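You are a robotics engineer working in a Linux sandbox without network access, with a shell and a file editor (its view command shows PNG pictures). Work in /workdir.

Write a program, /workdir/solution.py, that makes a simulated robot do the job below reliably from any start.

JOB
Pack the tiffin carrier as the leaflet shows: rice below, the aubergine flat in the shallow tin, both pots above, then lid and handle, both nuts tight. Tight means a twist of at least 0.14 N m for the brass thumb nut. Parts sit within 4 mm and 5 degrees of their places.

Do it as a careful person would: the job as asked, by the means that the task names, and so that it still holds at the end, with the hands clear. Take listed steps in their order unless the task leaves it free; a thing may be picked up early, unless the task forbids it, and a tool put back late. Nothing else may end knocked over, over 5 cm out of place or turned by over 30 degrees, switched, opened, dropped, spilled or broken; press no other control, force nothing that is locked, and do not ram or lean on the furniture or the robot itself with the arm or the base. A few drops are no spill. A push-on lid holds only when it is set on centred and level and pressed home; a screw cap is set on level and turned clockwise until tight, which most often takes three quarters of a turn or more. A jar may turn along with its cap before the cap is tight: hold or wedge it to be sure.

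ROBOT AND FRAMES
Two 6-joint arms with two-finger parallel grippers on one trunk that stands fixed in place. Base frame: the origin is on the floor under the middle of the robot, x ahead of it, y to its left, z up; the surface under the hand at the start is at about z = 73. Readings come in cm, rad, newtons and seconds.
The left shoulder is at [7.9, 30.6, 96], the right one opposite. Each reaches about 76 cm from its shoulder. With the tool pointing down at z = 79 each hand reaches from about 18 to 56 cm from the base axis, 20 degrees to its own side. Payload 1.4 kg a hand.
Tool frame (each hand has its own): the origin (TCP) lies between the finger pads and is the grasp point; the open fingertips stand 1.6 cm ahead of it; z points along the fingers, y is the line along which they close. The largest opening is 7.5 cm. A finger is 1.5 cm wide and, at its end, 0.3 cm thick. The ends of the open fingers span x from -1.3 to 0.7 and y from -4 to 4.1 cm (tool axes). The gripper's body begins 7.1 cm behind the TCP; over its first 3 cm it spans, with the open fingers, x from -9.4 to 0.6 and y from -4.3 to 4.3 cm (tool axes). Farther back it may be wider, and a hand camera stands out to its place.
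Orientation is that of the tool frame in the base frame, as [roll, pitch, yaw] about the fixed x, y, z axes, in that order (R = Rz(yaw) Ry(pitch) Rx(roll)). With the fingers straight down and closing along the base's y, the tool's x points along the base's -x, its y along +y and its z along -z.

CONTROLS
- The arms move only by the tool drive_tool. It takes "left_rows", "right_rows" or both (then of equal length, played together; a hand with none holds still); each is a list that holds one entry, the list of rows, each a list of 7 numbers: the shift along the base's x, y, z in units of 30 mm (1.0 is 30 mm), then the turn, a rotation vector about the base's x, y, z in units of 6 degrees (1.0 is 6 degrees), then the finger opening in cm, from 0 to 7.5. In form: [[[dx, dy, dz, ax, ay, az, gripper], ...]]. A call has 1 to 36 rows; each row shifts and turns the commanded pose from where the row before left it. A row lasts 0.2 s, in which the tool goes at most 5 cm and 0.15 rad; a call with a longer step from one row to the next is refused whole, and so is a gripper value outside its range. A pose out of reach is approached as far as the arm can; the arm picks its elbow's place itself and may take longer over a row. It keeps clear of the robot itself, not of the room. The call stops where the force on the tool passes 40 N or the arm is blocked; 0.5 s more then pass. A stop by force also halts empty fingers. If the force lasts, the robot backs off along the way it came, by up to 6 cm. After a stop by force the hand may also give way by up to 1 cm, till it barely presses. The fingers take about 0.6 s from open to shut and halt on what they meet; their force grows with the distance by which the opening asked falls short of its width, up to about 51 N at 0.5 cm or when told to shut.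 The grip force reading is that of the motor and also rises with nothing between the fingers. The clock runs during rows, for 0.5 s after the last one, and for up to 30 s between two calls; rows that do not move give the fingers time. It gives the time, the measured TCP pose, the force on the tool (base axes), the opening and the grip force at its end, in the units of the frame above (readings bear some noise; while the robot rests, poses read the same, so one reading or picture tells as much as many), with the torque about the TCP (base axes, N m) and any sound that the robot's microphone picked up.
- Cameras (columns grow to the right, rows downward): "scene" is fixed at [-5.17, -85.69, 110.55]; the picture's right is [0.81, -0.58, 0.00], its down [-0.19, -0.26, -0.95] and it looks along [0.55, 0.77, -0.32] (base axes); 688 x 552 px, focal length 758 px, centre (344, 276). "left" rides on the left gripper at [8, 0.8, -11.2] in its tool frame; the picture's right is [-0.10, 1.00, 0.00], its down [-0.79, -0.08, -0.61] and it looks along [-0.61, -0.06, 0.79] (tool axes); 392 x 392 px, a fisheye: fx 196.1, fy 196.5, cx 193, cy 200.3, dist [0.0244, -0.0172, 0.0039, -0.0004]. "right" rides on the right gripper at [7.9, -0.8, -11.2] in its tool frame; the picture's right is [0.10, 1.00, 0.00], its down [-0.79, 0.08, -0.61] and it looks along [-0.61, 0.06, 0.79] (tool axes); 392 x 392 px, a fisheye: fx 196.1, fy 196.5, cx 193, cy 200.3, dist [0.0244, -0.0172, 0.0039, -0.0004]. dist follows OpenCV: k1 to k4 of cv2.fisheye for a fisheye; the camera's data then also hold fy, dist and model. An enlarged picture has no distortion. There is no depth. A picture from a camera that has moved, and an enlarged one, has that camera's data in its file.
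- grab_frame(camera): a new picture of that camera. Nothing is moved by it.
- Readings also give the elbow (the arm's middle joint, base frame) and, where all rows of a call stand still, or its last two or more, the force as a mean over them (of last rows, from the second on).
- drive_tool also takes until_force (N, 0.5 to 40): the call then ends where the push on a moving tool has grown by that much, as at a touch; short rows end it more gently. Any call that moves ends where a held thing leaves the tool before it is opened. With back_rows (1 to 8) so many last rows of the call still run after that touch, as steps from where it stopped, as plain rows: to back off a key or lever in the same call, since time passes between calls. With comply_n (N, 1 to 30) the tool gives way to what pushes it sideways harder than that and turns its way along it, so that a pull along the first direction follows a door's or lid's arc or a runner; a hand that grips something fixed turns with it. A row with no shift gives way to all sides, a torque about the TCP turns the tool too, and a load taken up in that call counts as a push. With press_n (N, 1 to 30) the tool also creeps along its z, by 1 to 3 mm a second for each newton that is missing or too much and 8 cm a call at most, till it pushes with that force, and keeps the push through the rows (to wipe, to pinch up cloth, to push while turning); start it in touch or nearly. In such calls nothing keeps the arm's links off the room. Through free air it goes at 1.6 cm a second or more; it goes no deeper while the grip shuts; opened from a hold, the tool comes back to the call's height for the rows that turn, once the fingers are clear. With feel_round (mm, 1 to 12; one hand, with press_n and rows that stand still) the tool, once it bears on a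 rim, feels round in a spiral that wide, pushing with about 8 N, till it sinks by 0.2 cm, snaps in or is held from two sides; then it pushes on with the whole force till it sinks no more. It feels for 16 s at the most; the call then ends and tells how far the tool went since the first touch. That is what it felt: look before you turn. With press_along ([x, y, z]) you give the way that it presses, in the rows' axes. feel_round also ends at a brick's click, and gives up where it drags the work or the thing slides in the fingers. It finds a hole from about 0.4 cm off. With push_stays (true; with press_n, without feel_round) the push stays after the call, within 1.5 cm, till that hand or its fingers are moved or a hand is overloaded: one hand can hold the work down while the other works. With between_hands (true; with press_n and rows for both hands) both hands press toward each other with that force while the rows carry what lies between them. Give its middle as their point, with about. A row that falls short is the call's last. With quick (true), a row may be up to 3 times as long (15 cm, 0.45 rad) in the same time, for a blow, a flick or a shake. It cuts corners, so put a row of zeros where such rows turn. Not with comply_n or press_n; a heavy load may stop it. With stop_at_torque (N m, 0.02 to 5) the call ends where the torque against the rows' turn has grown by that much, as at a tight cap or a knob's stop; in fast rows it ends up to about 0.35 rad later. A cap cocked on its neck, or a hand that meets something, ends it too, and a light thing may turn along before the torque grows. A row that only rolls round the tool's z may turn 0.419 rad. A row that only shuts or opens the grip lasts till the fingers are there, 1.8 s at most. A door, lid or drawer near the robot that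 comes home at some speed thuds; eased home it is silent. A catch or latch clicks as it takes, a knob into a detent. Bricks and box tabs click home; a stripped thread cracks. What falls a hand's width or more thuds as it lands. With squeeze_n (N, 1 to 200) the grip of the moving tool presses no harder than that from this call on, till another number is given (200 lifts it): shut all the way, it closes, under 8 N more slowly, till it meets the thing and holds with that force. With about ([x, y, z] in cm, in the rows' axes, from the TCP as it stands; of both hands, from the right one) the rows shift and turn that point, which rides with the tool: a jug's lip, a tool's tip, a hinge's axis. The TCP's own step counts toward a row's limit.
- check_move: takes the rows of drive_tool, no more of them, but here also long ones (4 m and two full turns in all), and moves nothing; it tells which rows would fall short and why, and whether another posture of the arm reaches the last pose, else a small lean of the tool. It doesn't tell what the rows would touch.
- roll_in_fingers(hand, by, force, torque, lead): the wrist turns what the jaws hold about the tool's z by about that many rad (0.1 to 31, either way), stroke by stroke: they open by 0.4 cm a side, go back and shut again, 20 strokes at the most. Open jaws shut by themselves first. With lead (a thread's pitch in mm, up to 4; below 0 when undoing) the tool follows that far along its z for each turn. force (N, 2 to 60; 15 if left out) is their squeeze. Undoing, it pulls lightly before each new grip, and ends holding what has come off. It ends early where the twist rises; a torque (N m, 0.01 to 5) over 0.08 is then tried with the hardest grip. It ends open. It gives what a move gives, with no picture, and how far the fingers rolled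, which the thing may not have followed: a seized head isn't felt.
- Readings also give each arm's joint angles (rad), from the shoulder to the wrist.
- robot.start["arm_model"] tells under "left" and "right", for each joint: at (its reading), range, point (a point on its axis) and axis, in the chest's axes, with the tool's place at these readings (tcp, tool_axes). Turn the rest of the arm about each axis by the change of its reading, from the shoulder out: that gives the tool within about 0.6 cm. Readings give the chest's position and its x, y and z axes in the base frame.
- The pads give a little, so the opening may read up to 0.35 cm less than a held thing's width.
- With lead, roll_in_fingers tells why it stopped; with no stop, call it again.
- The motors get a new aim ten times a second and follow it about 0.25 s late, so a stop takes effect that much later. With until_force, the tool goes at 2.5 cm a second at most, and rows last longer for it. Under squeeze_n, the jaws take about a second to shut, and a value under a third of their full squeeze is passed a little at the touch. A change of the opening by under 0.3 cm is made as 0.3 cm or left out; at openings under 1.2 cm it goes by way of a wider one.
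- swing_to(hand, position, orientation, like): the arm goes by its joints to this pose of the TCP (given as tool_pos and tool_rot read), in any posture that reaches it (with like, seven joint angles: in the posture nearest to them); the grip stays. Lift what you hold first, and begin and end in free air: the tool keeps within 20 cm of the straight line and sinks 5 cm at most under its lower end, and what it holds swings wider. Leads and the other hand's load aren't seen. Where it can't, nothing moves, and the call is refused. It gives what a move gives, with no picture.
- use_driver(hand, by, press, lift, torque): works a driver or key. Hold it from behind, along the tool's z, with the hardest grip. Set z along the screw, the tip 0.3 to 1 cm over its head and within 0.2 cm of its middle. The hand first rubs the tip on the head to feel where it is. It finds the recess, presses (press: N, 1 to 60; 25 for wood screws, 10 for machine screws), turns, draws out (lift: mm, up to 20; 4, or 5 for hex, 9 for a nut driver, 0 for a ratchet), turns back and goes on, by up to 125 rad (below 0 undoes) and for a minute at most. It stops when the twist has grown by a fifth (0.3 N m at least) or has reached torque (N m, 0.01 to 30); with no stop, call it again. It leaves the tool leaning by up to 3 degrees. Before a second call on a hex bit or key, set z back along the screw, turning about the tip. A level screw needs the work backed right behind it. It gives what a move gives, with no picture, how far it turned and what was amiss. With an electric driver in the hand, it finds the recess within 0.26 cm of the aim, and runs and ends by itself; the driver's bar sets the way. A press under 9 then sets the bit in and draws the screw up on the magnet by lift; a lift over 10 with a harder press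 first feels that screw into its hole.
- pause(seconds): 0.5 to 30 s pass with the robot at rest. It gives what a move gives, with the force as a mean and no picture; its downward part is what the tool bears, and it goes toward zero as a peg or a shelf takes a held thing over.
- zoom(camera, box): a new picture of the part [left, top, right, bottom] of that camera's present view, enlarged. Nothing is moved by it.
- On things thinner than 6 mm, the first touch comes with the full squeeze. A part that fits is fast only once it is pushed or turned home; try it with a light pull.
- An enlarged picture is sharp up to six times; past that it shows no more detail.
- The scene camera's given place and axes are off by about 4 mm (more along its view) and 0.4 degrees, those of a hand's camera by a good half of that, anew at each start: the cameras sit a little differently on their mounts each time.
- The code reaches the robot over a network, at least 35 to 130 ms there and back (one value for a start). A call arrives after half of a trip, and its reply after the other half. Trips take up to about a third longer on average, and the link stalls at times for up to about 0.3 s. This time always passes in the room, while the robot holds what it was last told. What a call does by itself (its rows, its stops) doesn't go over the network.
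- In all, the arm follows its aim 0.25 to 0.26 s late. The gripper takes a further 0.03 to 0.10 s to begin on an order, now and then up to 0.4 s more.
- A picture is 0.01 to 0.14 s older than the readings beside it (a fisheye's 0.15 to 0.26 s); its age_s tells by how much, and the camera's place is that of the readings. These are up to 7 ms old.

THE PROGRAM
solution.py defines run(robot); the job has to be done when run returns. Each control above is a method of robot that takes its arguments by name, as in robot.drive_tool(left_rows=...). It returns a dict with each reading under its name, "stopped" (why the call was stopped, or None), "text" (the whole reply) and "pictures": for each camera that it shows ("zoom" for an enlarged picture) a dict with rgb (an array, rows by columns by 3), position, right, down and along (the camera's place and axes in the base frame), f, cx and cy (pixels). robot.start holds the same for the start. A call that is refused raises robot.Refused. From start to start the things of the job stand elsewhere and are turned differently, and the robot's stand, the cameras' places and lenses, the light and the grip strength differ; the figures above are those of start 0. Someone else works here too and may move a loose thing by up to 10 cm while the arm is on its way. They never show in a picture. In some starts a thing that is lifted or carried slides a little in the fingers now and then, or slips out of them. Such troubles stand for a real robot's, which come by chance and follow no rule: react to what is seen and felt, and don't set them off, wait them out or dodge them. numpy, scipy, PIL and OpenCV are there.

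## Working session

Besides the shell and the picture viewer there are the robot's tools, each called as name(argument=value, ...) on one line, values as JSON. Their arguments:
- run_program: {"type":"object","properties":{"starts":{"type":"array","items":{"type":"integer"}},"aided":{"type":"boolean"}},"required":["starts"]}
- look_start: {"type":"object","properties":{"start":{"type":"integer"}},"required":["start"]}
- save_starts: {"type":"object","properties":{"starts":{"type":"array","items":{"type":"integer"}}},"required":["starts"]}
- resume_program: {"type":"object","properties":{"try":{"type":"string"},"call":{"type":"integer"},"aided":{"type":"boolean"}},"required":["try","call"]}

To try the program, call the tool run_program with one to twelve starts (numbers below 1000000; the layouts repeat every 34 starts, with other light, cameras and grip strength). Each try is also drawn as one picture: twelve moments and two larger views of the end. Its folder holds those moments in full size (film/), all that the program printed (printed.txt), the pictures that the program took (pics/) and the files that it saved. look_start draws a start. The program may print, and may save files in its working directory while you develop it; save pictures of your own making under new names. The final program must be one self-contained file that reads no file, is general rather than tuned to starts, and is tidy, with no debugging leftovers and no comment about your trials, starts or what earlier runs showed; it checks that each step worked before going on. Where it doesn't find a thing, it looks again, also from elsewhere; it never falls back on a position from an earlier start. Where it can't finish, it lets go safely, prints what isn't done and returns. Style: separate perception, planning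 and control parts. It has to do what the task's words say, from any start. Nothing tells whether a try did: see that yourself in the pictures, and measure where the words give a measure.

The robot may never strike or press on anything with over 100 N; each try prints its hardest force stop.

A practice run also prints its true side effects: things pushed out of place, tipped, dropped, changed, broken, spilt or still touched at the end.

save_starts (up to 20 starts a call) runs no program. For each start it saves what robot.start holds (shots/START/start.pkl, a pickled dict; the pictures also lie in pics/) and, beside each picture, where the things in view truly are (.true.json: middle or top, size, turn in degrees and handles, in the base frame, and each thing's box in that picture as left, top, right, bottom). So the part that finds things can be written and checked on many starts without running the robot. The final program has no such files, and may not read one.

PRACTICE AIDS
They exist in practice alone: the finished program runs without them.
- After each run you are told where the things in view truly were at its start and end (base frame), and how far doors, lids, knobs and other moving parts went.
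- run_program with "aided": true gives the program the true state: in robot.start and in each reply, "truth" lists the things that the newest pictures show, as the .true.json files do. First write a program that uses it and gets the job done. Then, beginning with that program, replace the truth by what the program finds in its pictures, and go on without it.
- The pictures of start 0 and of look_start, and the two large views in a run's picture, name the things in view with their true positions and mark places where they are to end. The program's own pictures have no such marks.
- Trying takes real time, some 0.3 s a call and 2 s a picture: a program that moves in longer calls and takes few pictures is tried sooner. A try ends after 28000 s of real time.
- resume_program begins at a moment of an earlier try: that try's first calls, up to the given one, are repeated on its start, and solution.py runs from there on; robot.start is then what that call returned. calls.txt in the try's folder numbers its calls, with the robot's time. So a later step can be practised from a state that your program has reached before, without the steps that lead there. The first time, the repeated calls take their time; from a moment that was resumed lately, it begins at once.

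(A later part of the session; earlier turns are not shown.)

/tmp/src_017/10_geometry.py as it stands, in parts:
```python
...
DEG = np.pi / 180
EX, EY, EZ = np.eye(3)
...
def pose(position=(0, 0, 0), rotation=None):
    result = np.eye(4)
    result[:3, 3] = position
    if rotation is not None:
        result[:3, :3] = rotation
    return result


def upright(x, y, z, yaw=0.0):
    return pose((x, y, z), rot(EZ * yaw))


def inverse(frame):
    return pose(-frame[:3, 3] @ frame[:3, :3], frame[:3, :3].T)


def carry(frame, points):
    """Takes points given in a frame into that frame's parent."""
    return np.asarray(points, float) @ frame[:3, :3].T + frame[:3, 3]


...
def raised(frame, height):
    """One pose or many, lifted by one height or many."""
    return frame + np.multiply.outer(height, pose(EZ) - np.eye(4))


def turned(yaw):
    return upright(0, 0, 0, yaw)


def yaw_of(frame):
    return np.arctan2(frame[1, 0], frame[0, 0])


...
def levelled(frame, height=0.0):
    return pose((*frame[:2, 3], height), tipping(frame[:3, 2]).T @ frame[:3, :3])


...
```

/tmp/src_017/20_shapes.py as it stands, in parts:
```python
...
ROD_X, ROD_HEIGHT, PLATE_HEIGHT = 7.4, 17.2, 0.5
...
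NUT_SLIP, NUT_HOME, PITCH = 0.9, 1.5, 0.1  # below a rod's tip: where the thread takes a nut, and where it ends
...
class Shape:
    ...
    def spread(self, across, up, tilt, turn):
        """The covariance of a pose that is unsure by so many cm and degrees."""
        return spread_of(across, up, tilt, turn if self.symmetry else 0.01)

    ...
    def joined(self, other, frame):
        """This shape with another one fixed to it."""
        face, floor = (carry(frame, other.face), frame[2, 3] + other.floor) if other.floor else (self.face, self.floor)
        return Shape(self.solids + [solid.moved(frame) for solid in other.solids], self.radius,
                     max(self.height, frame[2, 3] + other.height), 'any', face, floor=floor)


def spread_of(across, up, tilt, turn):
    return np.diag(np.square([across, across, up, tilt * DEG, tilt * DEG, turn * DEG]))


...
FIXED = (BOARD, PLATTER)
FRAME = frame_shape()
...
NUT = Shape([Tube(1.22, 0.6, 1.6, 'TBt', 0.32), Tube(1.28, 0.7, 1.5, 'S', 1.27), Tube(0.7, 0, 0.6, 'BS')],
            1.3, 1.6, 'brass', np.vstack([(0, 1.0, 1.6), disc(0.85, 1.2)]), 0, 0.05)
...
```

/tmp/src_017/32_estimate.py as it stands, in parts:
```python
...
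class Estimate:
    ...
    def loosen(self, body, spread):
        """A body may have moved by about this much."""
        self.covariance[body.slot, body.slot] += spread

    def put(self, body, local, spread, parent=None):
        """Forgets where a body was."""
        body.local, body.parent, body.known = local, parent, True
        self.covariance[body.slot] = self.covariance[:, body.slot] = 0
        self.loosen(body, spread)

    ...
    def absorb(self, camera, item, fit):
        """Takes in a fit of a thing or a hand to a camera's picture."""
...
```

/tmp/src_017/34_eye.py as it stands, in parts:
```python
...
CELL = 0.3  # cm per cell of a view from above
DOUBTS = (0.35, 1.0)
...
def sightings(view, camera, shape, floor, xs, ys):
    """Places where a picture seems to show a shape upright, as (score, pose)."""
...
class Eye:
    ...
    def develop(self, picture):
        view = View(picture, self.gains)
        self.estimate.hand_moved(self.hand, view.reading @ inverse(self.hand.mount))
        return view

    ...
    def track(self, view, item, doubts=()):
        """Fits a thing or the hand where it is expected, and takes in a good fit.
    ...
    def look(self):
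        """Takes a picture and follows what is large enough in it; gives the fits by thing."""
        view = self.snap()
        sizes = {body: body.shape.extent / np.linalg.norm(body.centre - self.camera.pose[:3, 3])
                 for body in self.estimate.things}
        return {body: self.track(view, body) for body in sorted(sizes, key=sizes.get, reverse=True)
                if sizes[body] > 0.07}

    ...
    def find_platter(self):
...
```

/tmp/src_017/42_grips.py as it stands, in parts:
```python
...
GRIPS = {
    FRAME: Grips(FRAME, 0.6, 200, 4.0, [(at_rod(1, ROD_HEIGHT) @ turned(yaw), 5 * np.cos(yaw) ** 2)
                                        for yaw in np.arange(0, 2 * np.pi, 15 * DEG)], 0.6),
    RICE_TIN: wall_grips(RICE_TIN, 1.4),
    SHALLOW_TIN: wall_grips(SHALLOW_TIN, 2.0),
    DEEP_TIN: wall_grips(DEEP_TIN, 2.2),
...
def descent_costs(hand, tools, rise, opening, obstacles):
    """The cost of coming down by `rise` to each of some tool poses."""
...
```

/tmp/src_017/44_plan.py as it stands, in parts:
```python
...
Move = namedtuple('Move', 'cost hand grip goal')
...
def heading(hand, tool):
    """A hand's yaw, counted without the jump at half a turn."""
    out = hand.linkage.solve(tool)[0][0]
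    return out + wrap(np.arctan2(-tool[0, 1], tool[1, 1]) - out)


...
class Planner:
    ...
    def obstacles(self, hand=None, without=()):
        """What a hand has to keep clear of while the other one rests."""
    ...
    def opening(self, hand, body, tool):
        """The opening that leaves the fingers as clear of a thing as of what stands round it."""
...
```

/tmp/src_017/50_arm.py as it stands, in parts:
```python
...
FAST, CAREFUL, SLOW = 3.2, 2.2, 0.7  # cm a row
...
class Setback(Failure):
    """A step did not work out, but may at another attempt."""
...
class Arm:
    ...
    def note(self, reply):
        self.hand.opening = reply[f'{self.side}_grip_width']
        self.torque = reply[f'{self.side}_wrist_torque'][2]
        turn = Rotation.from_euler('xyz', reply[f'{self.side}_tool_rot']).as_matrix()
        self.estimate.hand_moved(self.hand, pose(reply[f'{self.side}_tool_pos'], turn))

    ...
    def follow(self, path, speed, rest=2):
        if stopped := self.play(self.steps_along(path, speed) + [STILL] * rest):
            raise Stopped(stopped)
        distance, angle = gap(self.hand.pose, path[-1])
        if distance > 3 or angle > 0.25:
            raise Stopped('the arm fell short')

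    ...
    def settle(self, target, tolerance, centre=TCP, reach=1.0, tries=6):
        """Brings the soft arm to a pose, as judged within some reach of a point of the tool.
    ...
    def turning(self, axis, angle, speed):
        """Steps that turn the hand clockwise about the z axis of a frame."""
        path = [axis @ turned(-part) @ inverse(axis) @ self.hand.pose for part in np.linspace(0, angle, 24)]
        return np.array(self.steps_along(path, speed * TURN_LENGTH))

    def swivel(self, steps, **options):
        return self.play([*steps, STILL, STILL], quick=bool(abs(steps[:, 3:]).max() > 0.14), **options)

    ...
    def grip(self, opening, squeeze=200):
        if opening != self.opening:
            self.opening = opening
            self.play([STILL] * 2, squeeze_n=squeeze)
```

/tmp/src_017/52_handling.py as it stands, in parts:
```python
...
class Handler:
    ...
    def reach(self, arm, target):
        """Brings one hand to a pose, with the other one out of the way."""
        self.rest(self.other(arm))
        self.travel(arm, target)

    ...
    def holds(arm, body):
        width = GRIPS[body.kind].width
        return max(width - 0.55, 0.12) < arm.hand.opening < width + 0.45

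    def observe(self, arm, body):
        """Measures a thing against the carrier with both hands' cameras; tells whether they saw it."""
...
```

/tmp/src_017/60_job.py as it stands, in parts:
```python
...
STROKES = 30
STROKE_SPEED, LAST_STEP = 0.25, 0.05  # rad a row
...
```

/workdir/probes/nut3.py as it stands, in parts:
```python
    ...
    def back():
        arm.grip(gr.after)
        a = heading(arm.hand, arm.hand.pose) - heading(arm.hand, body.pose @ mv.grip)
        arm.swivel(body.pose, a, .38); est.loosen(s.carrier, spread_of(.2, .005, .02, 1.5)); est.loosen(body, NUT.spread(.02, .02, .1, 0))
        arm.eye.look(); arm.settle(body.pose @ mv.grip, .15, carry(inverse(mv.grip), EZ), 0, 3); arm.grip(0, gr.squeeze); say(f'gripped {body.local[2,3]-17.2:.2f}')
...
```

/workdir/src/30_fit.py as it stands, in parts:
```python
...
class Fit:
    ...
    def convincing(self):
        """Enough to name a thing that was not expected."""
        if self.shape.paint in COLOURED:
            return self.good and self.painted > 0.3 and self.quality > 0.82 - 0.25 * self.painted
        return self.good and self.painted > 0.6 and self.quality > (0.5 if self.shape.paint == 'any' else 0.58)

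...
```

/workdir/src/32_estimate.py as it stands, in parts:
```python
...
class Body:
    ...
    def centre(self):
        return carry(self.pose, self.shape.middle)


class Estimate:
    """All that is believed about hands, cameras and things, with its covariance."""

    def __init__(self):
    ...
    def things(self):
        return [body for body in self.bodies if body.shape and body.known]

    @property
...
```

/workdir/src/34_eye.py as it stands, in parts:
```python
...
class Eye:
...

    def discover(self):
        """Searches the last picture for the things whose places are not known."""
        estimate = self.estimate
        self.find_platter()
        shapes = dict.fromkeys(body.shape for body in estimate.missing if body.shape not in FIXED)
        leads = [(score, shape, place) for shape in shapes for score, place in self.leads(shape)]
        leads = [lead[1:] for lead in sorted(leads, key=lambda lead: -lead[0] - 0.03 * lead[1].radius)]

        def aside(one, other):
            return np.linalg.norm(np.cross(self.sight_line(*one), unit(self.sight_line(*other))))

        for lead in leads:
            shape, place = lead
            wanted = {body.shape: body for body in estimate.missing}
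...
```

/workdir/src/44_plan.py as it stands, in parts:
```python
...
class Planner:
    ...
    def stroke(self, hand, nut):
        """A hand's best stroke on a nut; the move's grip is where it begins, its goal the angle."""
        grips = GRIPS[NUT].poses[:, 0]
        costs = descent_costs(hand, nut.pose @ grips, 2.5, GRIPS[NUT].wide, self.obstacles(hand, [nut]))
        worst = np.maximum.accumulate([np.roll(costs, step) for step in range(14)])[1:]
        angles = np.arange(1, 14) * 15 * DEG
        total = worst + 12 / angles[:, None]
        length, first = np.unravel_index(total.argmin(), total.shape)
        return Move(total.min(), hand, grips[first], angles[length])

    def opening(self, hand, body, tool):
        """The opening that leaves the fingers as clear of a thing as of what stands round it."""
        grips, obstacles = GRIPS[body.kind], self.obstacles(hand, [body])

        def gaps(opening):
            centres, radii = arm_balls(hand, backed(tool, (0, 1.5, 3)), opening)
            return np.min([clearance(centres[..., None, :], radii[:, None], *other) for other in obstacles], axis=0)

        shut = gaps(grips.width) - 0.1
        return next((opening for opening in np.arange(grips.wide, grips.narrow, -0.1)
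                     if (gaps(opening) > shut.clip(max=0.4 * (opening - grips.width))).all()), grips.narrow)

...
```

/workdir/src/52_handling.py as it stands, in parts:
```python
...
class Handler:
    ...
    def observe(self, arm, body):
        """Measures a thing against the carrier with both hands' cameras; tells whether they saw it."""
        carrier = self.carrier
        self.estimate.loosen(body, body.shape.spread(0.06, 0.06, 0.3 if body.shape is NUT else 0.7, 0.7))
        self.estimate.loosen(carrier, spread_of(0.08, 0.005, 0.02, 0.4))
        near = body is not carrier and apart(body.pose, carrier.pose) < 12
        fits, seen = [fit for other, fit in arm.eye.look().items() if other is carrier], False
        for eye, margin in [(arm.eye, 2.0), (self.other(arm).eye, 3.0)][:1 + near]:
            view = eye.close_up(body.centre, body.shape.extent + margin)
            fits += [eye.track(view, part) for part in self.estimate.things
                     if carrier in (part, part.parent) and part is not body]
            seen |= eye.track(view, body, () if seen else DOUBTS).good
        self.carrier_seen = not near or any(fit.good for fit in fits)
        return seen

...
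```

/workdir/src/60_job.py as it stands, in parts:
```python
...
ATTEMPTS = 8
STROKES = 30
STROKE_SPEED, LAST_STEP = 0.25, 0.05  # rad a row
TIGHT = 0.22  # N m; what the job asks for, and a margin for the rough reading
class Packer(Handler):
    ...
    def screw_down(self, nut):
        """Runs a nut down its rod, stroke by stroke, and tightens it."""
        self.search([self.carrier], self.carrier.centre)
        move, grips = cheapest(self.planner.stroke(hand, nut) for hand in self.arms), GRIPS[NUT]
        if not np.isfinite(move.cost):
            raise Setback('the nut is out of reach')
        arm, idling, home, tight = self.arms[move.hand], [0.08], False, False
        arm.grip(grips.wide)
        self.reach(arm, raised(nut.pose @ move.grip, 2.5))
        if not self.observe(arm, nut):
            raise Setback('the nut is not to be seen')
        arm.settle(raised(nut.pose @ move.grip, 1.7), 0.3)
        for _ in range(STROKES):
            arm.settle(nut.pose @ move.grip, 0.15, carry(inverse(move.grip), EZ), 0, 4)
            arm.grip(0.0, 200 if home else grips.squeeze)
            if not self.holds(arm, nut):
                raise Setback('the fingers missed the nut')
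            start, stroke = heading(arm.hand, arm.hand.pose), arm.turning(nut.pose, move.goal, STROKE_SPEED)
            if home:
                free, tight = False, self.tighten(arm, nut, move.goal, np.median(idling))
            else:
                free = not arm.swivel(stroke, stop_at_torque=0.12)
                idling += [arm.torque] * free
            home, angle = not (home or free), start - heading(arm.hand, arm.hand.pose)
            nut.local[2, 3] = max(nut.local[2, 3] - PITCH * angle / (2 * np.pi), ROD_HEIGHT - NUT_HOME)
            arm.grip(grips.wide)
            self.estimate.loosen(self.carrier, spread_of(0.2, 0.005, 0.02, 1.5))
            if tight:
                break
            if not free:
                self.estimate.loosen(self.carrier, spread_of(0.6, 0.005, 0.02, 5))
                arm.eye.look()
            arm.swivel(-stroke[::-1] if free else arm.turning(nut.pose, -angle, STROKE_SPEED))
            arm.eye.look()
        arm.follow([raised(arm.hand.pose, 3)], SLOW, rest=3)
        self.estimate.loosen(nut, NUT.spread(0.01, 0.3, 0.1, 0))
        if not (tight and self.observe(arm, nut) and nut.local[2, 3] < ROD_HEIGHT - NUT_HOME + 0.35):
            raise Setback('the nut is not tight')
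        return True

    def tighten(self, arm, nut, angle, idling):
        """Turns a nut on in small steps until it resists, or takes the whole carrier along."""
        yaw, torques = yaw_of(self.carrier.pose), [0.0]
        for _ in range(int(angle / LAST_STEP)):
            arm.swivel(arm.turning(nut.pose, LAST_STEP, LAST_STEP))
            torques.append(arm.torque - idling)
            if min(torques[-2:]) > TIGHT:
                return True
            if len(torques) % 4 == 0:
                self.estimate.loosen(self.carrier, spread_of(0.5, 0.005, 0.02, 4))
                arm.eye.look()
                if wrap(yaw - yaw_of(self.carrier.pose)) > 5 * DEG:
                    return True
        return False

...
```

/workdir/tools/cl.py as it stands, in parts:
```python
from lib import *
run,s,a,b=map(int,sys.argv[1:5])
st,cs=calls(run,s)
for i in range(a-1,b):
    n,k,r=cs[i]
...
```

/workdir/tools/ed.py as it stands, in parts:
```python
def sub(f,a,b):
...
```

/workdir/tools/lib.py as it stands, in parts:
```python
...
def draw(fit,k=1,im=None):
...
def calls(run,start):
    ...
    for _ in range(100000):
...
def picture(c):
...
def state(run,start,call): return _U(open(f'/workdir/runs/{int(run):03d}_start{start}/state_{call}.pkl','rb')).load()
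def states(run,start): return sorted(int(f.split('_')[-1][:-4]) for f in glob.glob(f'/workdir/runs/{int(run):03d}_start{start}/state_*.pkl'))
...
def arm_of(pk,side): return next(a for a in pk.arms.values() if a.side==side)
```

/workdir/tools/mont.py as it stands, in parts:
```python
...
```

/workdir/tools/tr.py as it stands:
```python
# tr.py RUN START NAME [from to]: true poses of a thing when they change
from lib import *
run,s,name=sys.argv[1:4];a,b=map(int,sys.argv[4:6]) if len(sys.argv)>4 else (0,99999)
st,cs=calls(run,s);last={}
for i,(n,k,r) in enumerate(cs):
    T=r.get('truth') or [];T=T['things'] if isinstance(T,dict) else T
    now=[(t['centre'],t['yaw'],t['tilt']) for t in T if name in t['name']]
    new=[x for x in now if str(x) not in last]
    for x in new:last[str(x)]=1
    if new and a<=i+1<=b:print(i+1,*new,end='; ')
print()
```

```bash
cd /workdir; cat tools/ed.py
cat > tools/_e.py <<'E'
from ed import *
sub('32_estimate','''        return [body for body in self.bodies if body.shape and body.known]
''','''        missing = self.missing
        return [body for body in self.bodies if body.shape and body.known and body.parent not in missing]
''')
sub('34_eye','''    def discover(self):
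''','''    def find_again(self, body):
        """Seeks the loaded frame round the place where it was. Its top does not show how it is turned."""
        shape, old = body.shape, body.pose
        for part in self.estimate.bodies:
            if part.parent is body:
                shape = shape.joined(part.shape, part.local)
        tops = sightings(self.view, self.camera.pose, shape, old[2, 3], *old[:2, 3:] + np.arange(-21, 21, CELL))
        guesses = [pose(place[:3, 3], old[:3, :3]) @ turned(yaw * DEG)
                   for _, place in [(0, old), *tops[:3]] for yaw in range(-80, 81, 20)]
        fits = [self.fit(self.view, shape, guess, shape.spread(1, 0.3, 1, 8)) for guess in guesses]
        fit = max(fits, key=lambda fit: fit.quality * (fit.share > 0.4))
        if fit.convincing and fit.share > 0.4:
            self.estimate.put(body, levelled(self.camera.pose @ fit.pose, old[2, 3]), shape.spread(1, 0.02, 0.05, 5))
            self.estimate.absorb(self.camera, body, fit)
        return fit

    def discover(self):
''')
E
python3 tools/_e.py
cat > tools/refind.py <<'E'
# refind.py RUN starts: perturb the loaded frame at saved states and seek it in the next fisheye pictures
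from lib import *
run=int(sys.argv[1]);rng=np.random.default_rng(int(os.environ.get('SEED',1)))
for s in map(int,sys.argv[2:]):
    st,cs=calls(run,s)
    for c in states(run,s)[2:][:16]:
        pk=state(run,s,c)
        if pk.carrier.shape is FRAME: continue
        idx=[i for i in range(c,min(c+60,len(cs))) if cs[i][0]=='grab_frame']
        for i in rng.choice(idx,min(len(idx),int(os.environ.get('N',1))),replace=False):
            pk=state(run,s,c);a=arm_of(pk,cs[i][1]['camera']);C=pk.carrier
            for j in range(c,i):
                if cs[j][0]=='drive_tool':
                    for b in pk.arms.values():
                        if b.side+'_rows' in cs[j][1]: b.note(cs[j][2])
            T=cs[i][2]['truth'];T=T['things'] if isinstance(T,dict) else T;f=[t for t in T if 'frame' in t['name']]
            e=a.eye;e.view=e.develop(picture(cs[i]));e.track(e.view,pk.estimate.board)
            if not f: continue
            tp=upright(*f[0]['centre'][:2],C.pose[2,3],f[0]['yaw']*DEG)
            if tp[:3,0]@C.pose[:3,0]<0: tp=tp@turned(np.pi)
            d=rng.uniform(0,10);C.local=tp@turned(rng.uniform(0,7))@pose(EX*d);C.local[:3,:3]=(tp@turned(rng.uniform(-1,1)))[:3,:3]
            C.known=False;t=time.time();fit=e.find_again(C);x=inverse(tp)@e.camera.pose@fit.pose
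            ref=e.fit(e.view,fit.shape,tp,FRAME.spread(.5,.3,1,2));ok=np.linalg.norm(x[:2,3])<1.3 and abs(yaw_of(x))<5*DEG
            print(s,c,i+1,len(pk.packed),'OK ' if ok and C.known else 'BAD' if C.known else '-- ',f"d{d:.0f} err{np.linalg.norm(x[:2,3]):.1f},{yaw_of(x)/DEG:.0f} q{fit.quality:.2f} v{fit.share:.2f} ref q{ref.quality:.2f} v{ref.share:.2f} dist{np.linalg.norm(e.camera.pose[:3,3]-tp[:3,3]):.0f} {time.time()-t:.0f}s",flush=True)
            if not(ok and C.known): cv2.imwrite(f'/tmp/rf_{s}_{i+1}.jpg',np.hstack([draw(fit,1.5),draw(ref,1.5)]))
E
rm -f /tmp/rf_*; (timeout 280 python3 tools/refind.py 17 76 > /tmp/o1.txt 2>&1 &  timeout 280 python3 tools/refind.py 17 58 > /tmp/o2.txt 2>&1; wait); cat /tmp/o1.txt /tmp/o2.txt
```

```text
def sub(f,a,b):
    f='/workdir/'+f;s=open(f).read();assert s.count(a)==1,(f,a,s.count(a));open(f,'w').write(s.replace(a,b))
def span(f,a,z,b):
    "replace from the start of a up to (not including) z"
    f='/workdir/'+f;s=open(f).read();assert s.count(a)==1,(f,a,s.count(a));i=s.index(a);j=s.index(z,i+1) if z else len(s);open(f,'w').write(s[:i]+b+s[j:])
Traceback (most recent call last):
  File "/workdir/tools/refind.py", line 22, in <module>
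    C.known=False;t=time.time();fit=e.find_again(C);x=inverse(tp)@e.camera.pose@fit.pose
                                    ^^^^^^^^^^^^
AttributeError: 'Eye' object has no attribute 'find_again'
Traceback (most recent call last):
  File "/workdir/tools/refind.py", line 22, in <module>
    C.known=False;t=time.time();fit=e.find_again(C);x=inverse(tp)@e.camera.pose@fit.pose
                                    ^^^^^^^^^^^^
AttributeError: 'Eye' object has no attribute 'find_again'Traceback (most recent call last):
  File "/workdir/tools/_e.py", line 2, in <module>
    sub('32_estimate','''        return [body for body in self.bodies if body.shape and body.known]
    ~~~^^^^^^^^^^^^^^^^^^^^^^^^^^^^^^^^^^^^^^^^^^^^^^^^^^^^^^^^^^^^^^^^^^^^^^^^^^^^^^^^^^^^^^^^^^^^
    ''','''        missing = self.missing
    ^^^^^^^^^^^^^^^^^^^^^^^^^^^^^^^^^^^^^
            return [body for body in self.bodies if body.shape and body.known and body.parent not in missing]
            ^^^^^^^^^^^^^^^^^^^^^^^^^^^^^^^^^^^^^^^^^^^^^^^^^^^^^^^^^^^^^^^^^^^^^^^^^^^^^^^^^^^^^^^^^^^^^^^^^
    ''')
    ^^^^
  File "/workdir/tools/ed.py", line 2, in sub
    f='/workdir/'+f;s=open(f).read();assert s.count(a)==1,(f,a,s.count(a));open(f,'w').write(s.replace(a,b))
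                      ~~~~^^^
FileNotFoundError: [Errno 2] No such file or directory: '/workdir/32_estimate'
```

```bash
cd /workdir; cat > tools/ed.py <<'E'
def _p(f): return '/workdir/'+(f if '.' in f else f'src/{f}.py')
def sub(f,a,b):
    f=_p(f);s=open(f).read();assert s.count(a)==1,(f,a,s.count(a));open(f,'w').write(s.replace(a,b))
def span(f,a,z,b):
    "replace from the start of a up to (not including) z"
    f=_p(f);s=open(f).read();assert s.count(a)==1,(f,a,s.count(a));i=s.index(a);j=s.index(z,i+1) if z else len(s);open(f,'w').write(s[:i]+b+s[j:])
E
python3 tools/_e.py && { rm -f /tmp/rf_*; (timeout 280 python3 tools/refind.py 17 76 > /tmp/o1.txt 2>&1 &  timeout 280 python3 tools/refind.py 17 58 > /tmp/o2.txt 2>&1; wait); cat /tmp/o1.txt /tmp/o2.txt; }
```

```text
76 146 175 1 --  d10 err1.6,-4 q0.32 v1.00 ref q0.33 v1.00 dist29 2s
76 188 225 2 OK  d3 err1.1,-1 q0.68 v0.96 ref q0.68 v0.94 dist33 3s
76 227 237 3 --  d5 err5.5,-51 q0.00 v0.00 ref q0.00 v0.00 dist14 0s
76 234 260 3 OK  d5 err1.1,-1 q0.60 v0.90 ref q0.60 v0.68 dist18 3s
76 277 283 4 --  d5 err2.1,-95 q0.55 v0.18 ref q0.50 v0.32 dist44 1s
76 339 356 5 --  d2 err1.0,-1 q0.39 v1.00 ref q0.39 v1.00 dist35 3s
76 385 388 6 --  d5 err4.9,-27 q0.00 v0.00 ref q0.00 v0.00 dist37 0s
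76 433 451 6 --  d7 err14.1,-44 q0.36 v0.54 ref q0.68 v0.13 dist34 1s
76 458 509 6 OK  d10 err1.0,-1 q0.54 v1.00 ref q0.58 v0.99 dist51 3s
76 506 512 7 --  d6 err18.0,72 q0.14 v0.53 ref q0.59 v0.10 dist44 1s
76 557 603 8 --  d0 err14.4,-40 q0.22 v0.68 ref q0.43 v0.23 dist20 2s
76 596 656 9 --  d1 err0.6,-40 q0.00 v0.00 ref q0.00 v0.00 dist36 0s
76 648 666 10 --  d3 err1.7,-1 q0.43 v0.57 ref q0.53 v0.53 dist32 3s
76 746 785 11 OK  d5 err1.1,-0 q0.51 v0.90 ref q0.51 v0.86 dist34 5s
76 769 804 11 OK  d7 err1.1,-2 q0.53 v1.00 ref q0.53 v0.92 dist37 5s
76 776 833 11 --  d8 err1.0,1 q0.50 v1.00 ref q0.50 v1.00 dist54 5s
58 144 175 1 --  d10 err0.7,0 q0.47 v1.00 ref q0.45 v1.00 dist28 2s
58 189 219 2 OK  d3 err0.7,1 q0.72 v0.70 ref q0.71 v0.69 dist22 3s
58 231 244 3 OK  d5 err0.7,0 q0.62 v0.68 ref q0.58 v0.23 dist26 3s
58 274 291 4 OK  d5 err0.8,0 q0.66 v0.96 ref q0.66 v0.95 dist27 3s
58 332 338 5 OK  d5 err0.8,1 q0.62 v0.94 ref q0.63 v0.62 dist29 3s
58 383 403 6 OK  d2 err0.8,0 q0.58 v0.88 ref q0.58 v0.88 dist25 4s
58 424 427 7 --  d5 err8.3,95 q0.34 v0.48 ref q0.69 v0.13 dist38 1s
58 465 485 8 --  d7 err6.7,-66 q0.23 v0.79 ref q0.32 v0.95 dist28 4s
58 504 545 9 --  d10 err0.8,-1 q0.42 v0.91 ref q0.45 v0.91 dist31 4s
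58 574 580 10 --  d6 err7.6,-18 q0.31 v0.82 ref q0.60 v0.62 dist23 4s
58 617 661 11 OK  d0 err0.7,0 q0.52 v0.71 ref q0.51 v0.62 dist33 5s
58 681 737 11 OK  d1 err0.9,-0 q0.57 v0.89 ref q0.57 v0.85 dist31 5s
58 769 779 11 OK  d3 err0.8,-1 q0.51 v0.99 ref q0.53 v0.95 dist37 5s
58 1019 1052 11 OK  d5 err0.8,2 q0.51 v0.84 ref q0.58 v0.38 dist29 5s
58 1063 1095 12 --  d7 err1.1,0 q0.45 v0.99 ref q0.44 v1.00 dist31 6s
```

```bash
cd /workdir; python3 tools/mont.py /tmp/m.jpg 2 900 /tmp/rf_76_175.jpg /tmp/rf_76_356.jpg /tmp/rf_58_485.jpg /tmp/rf_58_580.jpg /tmp/rf_58_1095.jpg /tmp/rf_58_545.jpg
```

```text
(no output)
```

View /tmp/m.jpg

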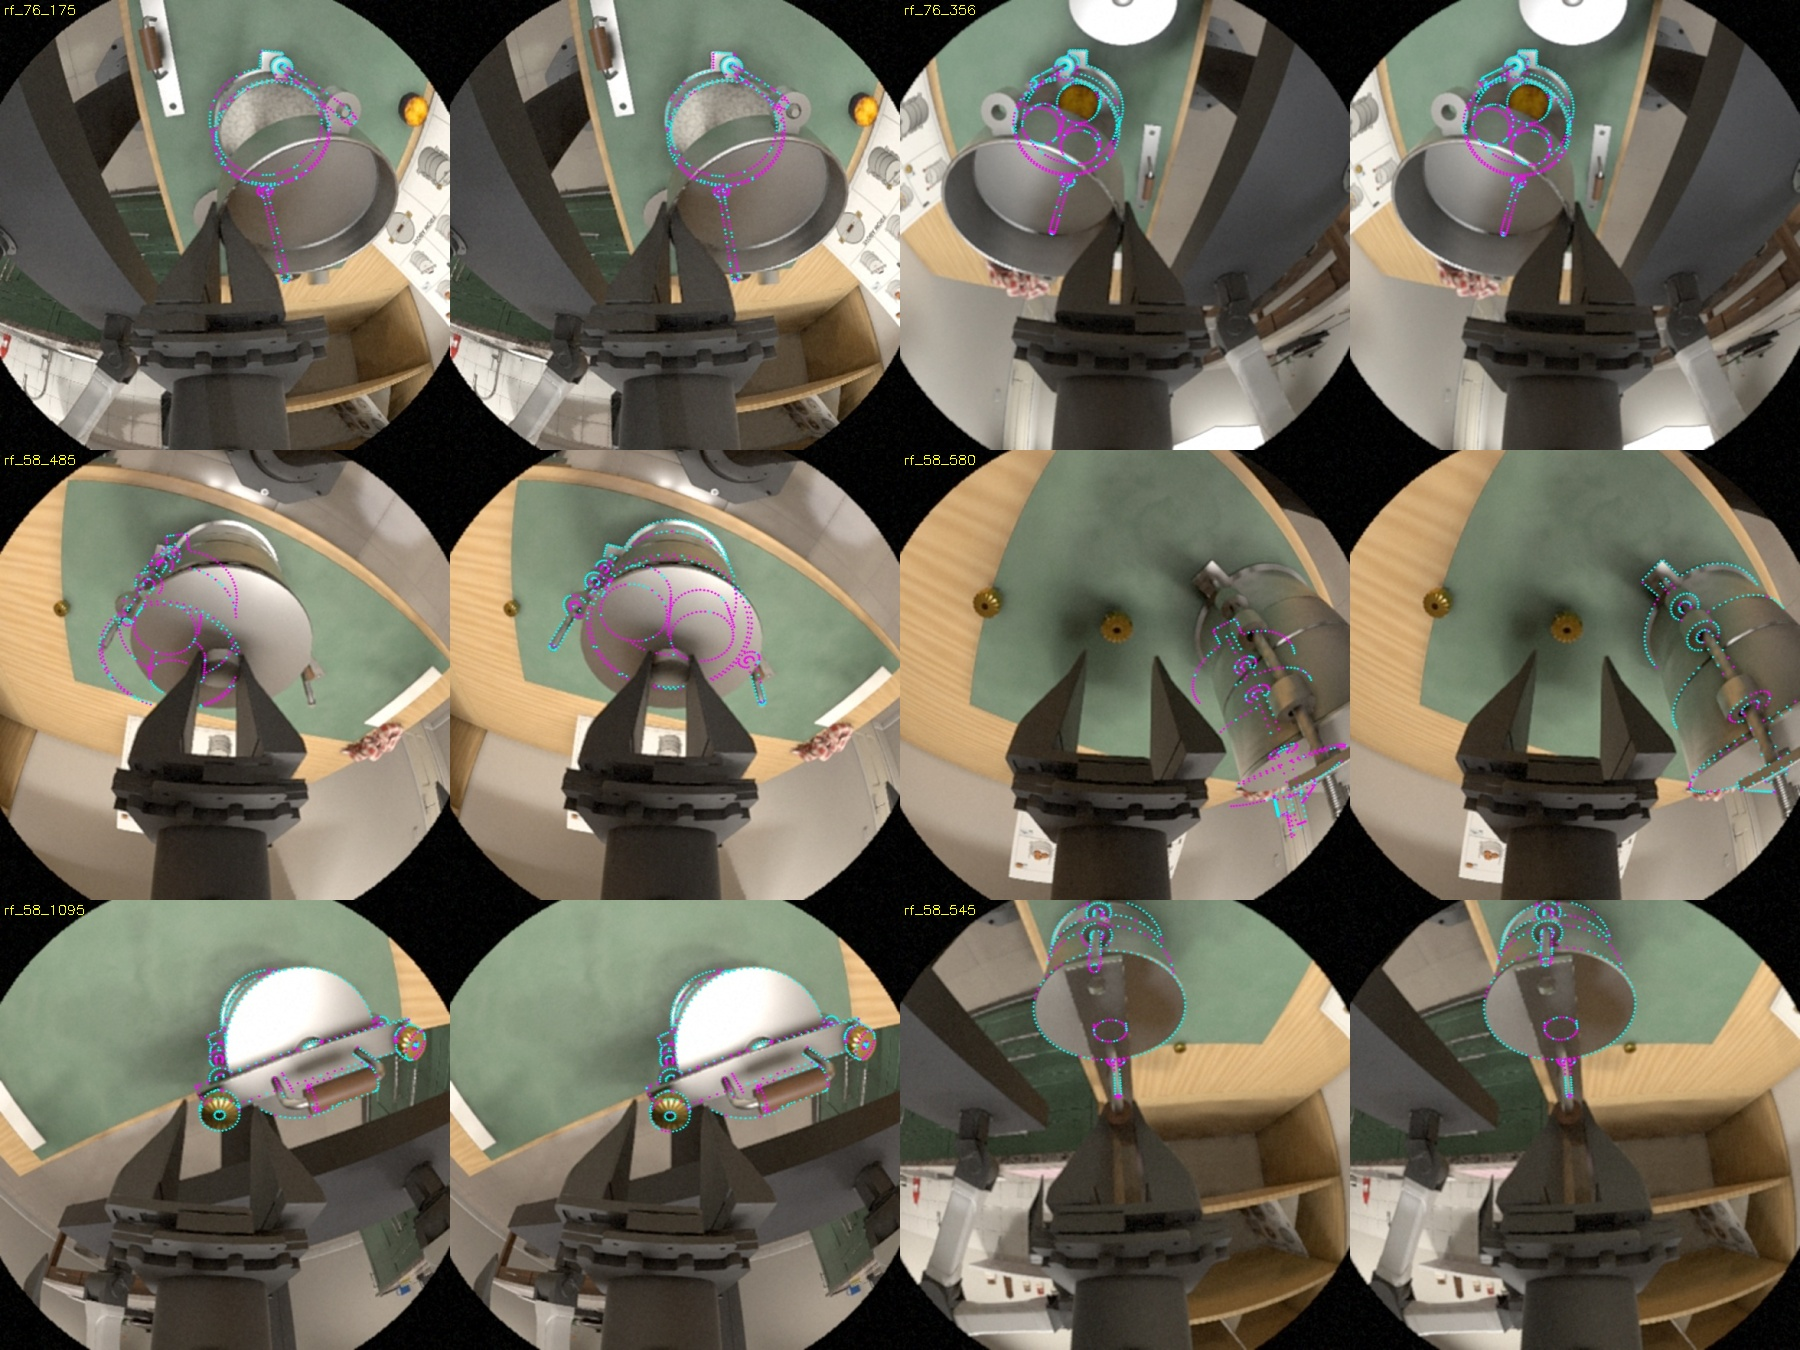

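```bash
cd /workdir; cat > tools/_e.py <<'E'
from ed import *
span('34_eye','''        guesses = [pose(place[:3, 3], old[:3, :3]) @ turned(yaw * DEG)''','''        leads = [(score, shape, place)''','''        guesses = [pose(place[:3, 3], old[:3, :3]) @ turned(yaw * DEG)
                   for _, place in [(0, old), *tops[:3]] for yaw in range(-80, 81, 20)]
        fits = [self.fit(self.view, shape, guess, shape.spread(1, 0.3, 1, 8)) for guess in guesses]
        fit = max(fits, key=lambda fit: fit.quality * (fit.share > 0.5))
        if fit.good and fit.share > 0.5:
            self.estimate.put(body, levelled(self.camera.pose @ fit.pose, old[2, 3]), shape.spread(1, 0.02, 0.05, 5))
            self.estimate.absorb(self.camera, body, fit)

    def discover(self):
        """Searches the last picture for the things whose places are not known."""
        estimate = self.estimate
        self.find_platter()
        for body in estimate.missing:
            if body.loaded:
                self.find_again(body)
        shapes = dict.fromkeys(body.shape for body in estimate.missing if body.shape not in FIXED and not body.loaded)
''')
sub('30_fit',"self.quality > (0.5 if self.shape.paint == 'any' else 0.58)","self.quality > 0.58")
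sub('32_estimate','''        return carry(self.pose, self.shape.middle)
''','''        return carry(self.pose, self.shape.middle)

    @property
    def loaded(self):
        return self.shape is not self.kind
''')
span('44_plan','''        grips = GRIPS[NUT].poses[:, 0]
''','''    def opening(''','''        grips, obstacles = GRIPS[NUT], self.obstacles(hand, [nut])
        tools = raised(nut.pose, ROD_HEIGHT - NUT_HOME - nut.local[2, 3]) @ grips.poses[:, 0]
        shut, opened = (descent_costs(hand, tools, 2.5, opening, obstacles) for opening in (grips.width, grips.wide))
        worst = np.maximum.accumulate([np.roll(shut, step) for step in range(14)])[1:]
        ends = np.maximum(opened, [np.roll(opened, step) for step in range(1, 14)])
        angles = np.arange(1, 14) * 15 * DEG
        total = worst + ends + 12 / angles[:, None]
        length, first = np.unravel_index(total.argmin(), total.shape)
        return Move(total.min(), hand, grips.poses[first, 0], angles[length])

''')
span('52_handling','''        carrier = self.carrier
        self.estimate.loosen(body, body.shape.spread(0.06''','''        self.estimate.loosen(carrier''','''        carrier, loose = self.carrier, body.parent is not self.carrier
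        self.estimate.loosen(body, loose * body.shape.spread(0.06, 0.06, 0.3 if body.shape is NUT else 0.7, 0.7))
''')
sub('52_handling','() if seen else DOUBTS','DOUBTS if loose and not seen else ()')
span('60_job','''        arm, idling, home, tight =''','''        for _ in range(int(angle / LAST_STEP))''','''        arm, idling, home, tight = self.arms[move.hand], [0.08], False, False
        arm.grip(grips.narrow)
        self.reach(arm, raised(nut.pose @ move.grip, 2.5))
        self.check_nut(arm, nut)
        for _ in range(STROKES):
            self.pinch_nut(arm, nut, move.grip, 200 if home else grips.squeeze)
            start, stroke = heading(arm.hand, arm.hand.pose), arm.turning(nut.pose, move.goal, STROKE_SPEED)
            if home:
                free, tight = False, self.tighten(arm, nut, move.goal, np.median(idling))
            else:
                free = not arm.swivel(stroke, stop_at_torque=0.12)
                idling += [arm.torque] * free
            if not self.holds(arm, nut):
                raise Setback('the fingers slid off the nut')
            home, angle = not (home or free), start - heading(arm.hand, arm.hand.pose)
            nut.local[2, 3] = max(nut.local[2, 3] - PITCH * angle / (2 * np.pi), ROD_HEIGHT - NUT_HOME)
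            arm.grip(grips.narrow)
            # Low down, the open fingers would catch the handle on their way back.
            arm.follow([raised(arm.hand.pose, OVER_NUT)], CAREFUL, rest=3 * tight)
            self.estimate.loosen(self.carrier, spread_of(0.2, 0.005, 0.02, 1.5) * (1 if free else 9))
            self.estimate.loosen(nut, NUT.spread(0, 0.3 if tight else 0.03, 0, 0))
            if tight:
                break
            arm.swivel(-stroke[::-1] if free else arm.turning(arm.hand.pose @ inverse(move.grip), -angle, STROKE_SPEED))
            fits = arm.eye.look()
            if not all(body in fits and fits[body].good for body in (nut, self.carrier)):
                self.check_nut(arm, nut)
        self.check_nut(arm, nut)
        if not tight or nut.local[2, 3] > ROD_HEIGHT - NUT_HOME + 0.35:
            raise Setback('the nut is not tight')
        return True

    def check_nut(self, arm, nut):
        if not (self.observe(arm, nut) and self.carrier_seen):
            self.carrier_seen = False
            raise Setback('the nut is not where it was')

    def pinch_nut(self, arm, nut, grip, squeeze):
        for height, tolerance in ((OVER_NUT, 0.3), (0, 0.15)):
            if arm.settle(raised(nut.pose @ grip, height), tolerance, carry(inverse(grip), EZ), 0, 4) > 0.5:
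                raise Setback('the fingers did not get round the nut')
        arm.grip(0.0, squeeze)
        if not self.holds(arm, nut):
            raise Setback('the fingers missed the nut')

    def tighten(self, arm, nut, angle, idling):
        """Turns a nut on in small steps until it resists, or takes the whole carrier along."""
        yaw, torques = yaw_of(self.carrier.pose), [0.0]
''')
sub('60_job','''            arm.swivel(arm.turning(nut.pose, LAST_STEP, LAST_STEP))
''','''            if arm.swivel(arm.turning(nut.pose, LAST_STEP, LAST_STEP)):
                break
''')
sub('60_job','''STROKES = 30
''','''STROKES = 36
OVER_NUT = 2.0  # height at which the fingers pass clear of a nut
''')
E
python3 tools/_e.py; W=200 P=1 tools/lg 17 62 515 560 | cut -c1-700; python3 tools/tr.py 17 62 bar 500 600; ls runs/017_start62/ runs/017_start62/film | head -60 | tr '\n' ' '
```

```text
[c517 p237] confirm bar [19.5 13.6 76.7] t1 err[.1 .1 -.] T0; s(0.5) 1.55/1.6 .06/0.4; p237 bar 64 ; p238 boar 77 fram 66 bar 70 
[c520 p239] confirm bar [19.5 13.6 76.6] t1 err[.1 .1 -.1] T0; s(0.15) .28/0.9 .21/1.7 .10/0.5; s(0.08) .13/0.3 .10/0.2 .00/0.2; grip left .0 -> 1.46 27.0
[c527 p239] INSERT handle left [36.2 7.1 93.9] hd62 ln19 room0.28
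[c528 p239] STOPPED drive_tool stopped in row 10 (left hand): the held thing left the tool; the commanded pose is now the measured one
[c528 p239] SETBACK stopped in row 10 (left hand): the held thing left the tool; the commanded pose is now the measured one
[c528 p239] STEP g []
[c530 p239] SHORT (row 5: joint 4 at its end (1 is at the shoulder); short by .5 cm and .0 rad); went left [22. 16. 99.5] hd-30 ln15 room0.34 off [.15 .01]; p239 bar 69 ; p240 boar 96 fram 56 plat 96 
[c534 p241] discover left | missing ['bar']; went left [22. 22. 99.5] hd-60 ln15 room0.26 off [.25 .02]; p241 ?bar! 30s10v73p100 ; p242 boar 94 plat 95 fram 51 ; p243 ?bar 51v92p100 ; p244 ?bar 47v100p100 
[c539 p245] discover left | missing ['bar']; went left [28. 10. 99.5] hd-30 ln32 room0.70 off [.59 .03]; p245 ?bar! 19s15v87p100 ; p246 boar 92 fram 58 ; p247 ?bar 49v91p100 
[c543 p248] discover left | missing ['bar']; went left [26. 31. 99.5] hd-66 ln45 room0.12 off [.51 .01]; p248 ?bar 46v100p100 ; went right [22. -10. 99.5] hd60 ln15 room0.38 off [.18 .02]; p249 boar 94 fram 51 ; p250 boar 89 fram 50 plat 89 ; p251 ?bar 44s9v100p100 ; p252 ?bar 42v89p100 
[c550 p253] discover right | missing ['bar']; went right [29. -22. 99.5] hd75 ln55 room0.42 off [.36 .02]; p253 ?bar! 39v100p100 ; went left [34. 34. 99.5] hd30 ln15 room0.36 off [.45 .02]; p254 boar 94 fram 44 plat 83 ; p255 boar 95 fram 57 plat 98 ; p256 ?bar 47v100p100 
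[c556 p257] discover left | missing ['bar']; went left [40. 22. 99.5] hd-0 ln32 room0.72 off [.45 .03]; p257 ?bar! 41v100p100 ; p258 boar 97 fram 60 plat 99 ; p259 ?bar! 34s9v100p100 ; p260 ?bar! 25v100p100 
526 ([19.4, 13.5, 76.7], 98.0, 1); 527 ([21.1, 13.1, 78.8], 98.0, 1); 528 ([23.5, 12.3, 75.2], 106.0, 97); 
runs/017_start62/: calls.pkl calls.txt dbg film film.png log.txt pics printed.txt solution.py state_0.pkl state_129.pkl state_179.pkl state_224.pkl state_266.pkl state_331.pkl state_381.pkl state_427.pkl state_475.pkl state_513.pkl state_528.pkl state_59.pkl state_702.pkl  runs/017_start62/film: 00_0s.png 01_41s.png 02_71s.png 03_121s.png 04_151s.png 05_219s.png 06_275s.png 07_390s.png 08_482s.png 09_662s.png 10_778s.png 11_909s.png 
```

```bash
cd /workdir; python3 tools/mont.py /tmp/m.jpg 3 520 runs/017_start62/dbg/{240,243,244,247,251,256}.jpg; for s in 37 44 47 48 58 62 74 76 85 86 90 98; do echo -n "$s: "; grep -h -E 'SETBACK' runs/017_start$s/log.txt | sed -E 's/ p[0-9]+ t[0-9]+ w[0-9]+ u[0-9]+//; s/SETBACK //; s/; the comm.*//; s/stopped in row//' | cut -c1-70| head -8 | tr '\n' ' '; echo; done
```

```text
37: [c135] the rice tin is not where it was [c474]  10 (right hand): the held thing left the tool 
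44: [c65]  14 (left hand): the held thing left the tool 
47: [c204]  6 (left hand): the held thing left the tool [c829] the fingers missed the nut [c845] the fingers missed the nut [c929] the frame is not where it was [c971] no grip suits the frame [c1222] the arm fell short [c1225] the arm fell short [c1231] the arm fell short 
48: 
58: [c681] the fingers missed the nut [c769] the arm fell short 
62: [c528]  10 (left hand): the held thing left the tool [c702] not found: handle 
74: [c156] the shallow tin is not where it was 
76: [c234] the aubergine round has moved [c433] the dal pot does not sit right [c769] the fingers missed the nut [c776] the nut is not to be seen [c1119] not found: frame 
85: [c562] the chutney pot does not sit right 
86: 
90: 
98: 
```

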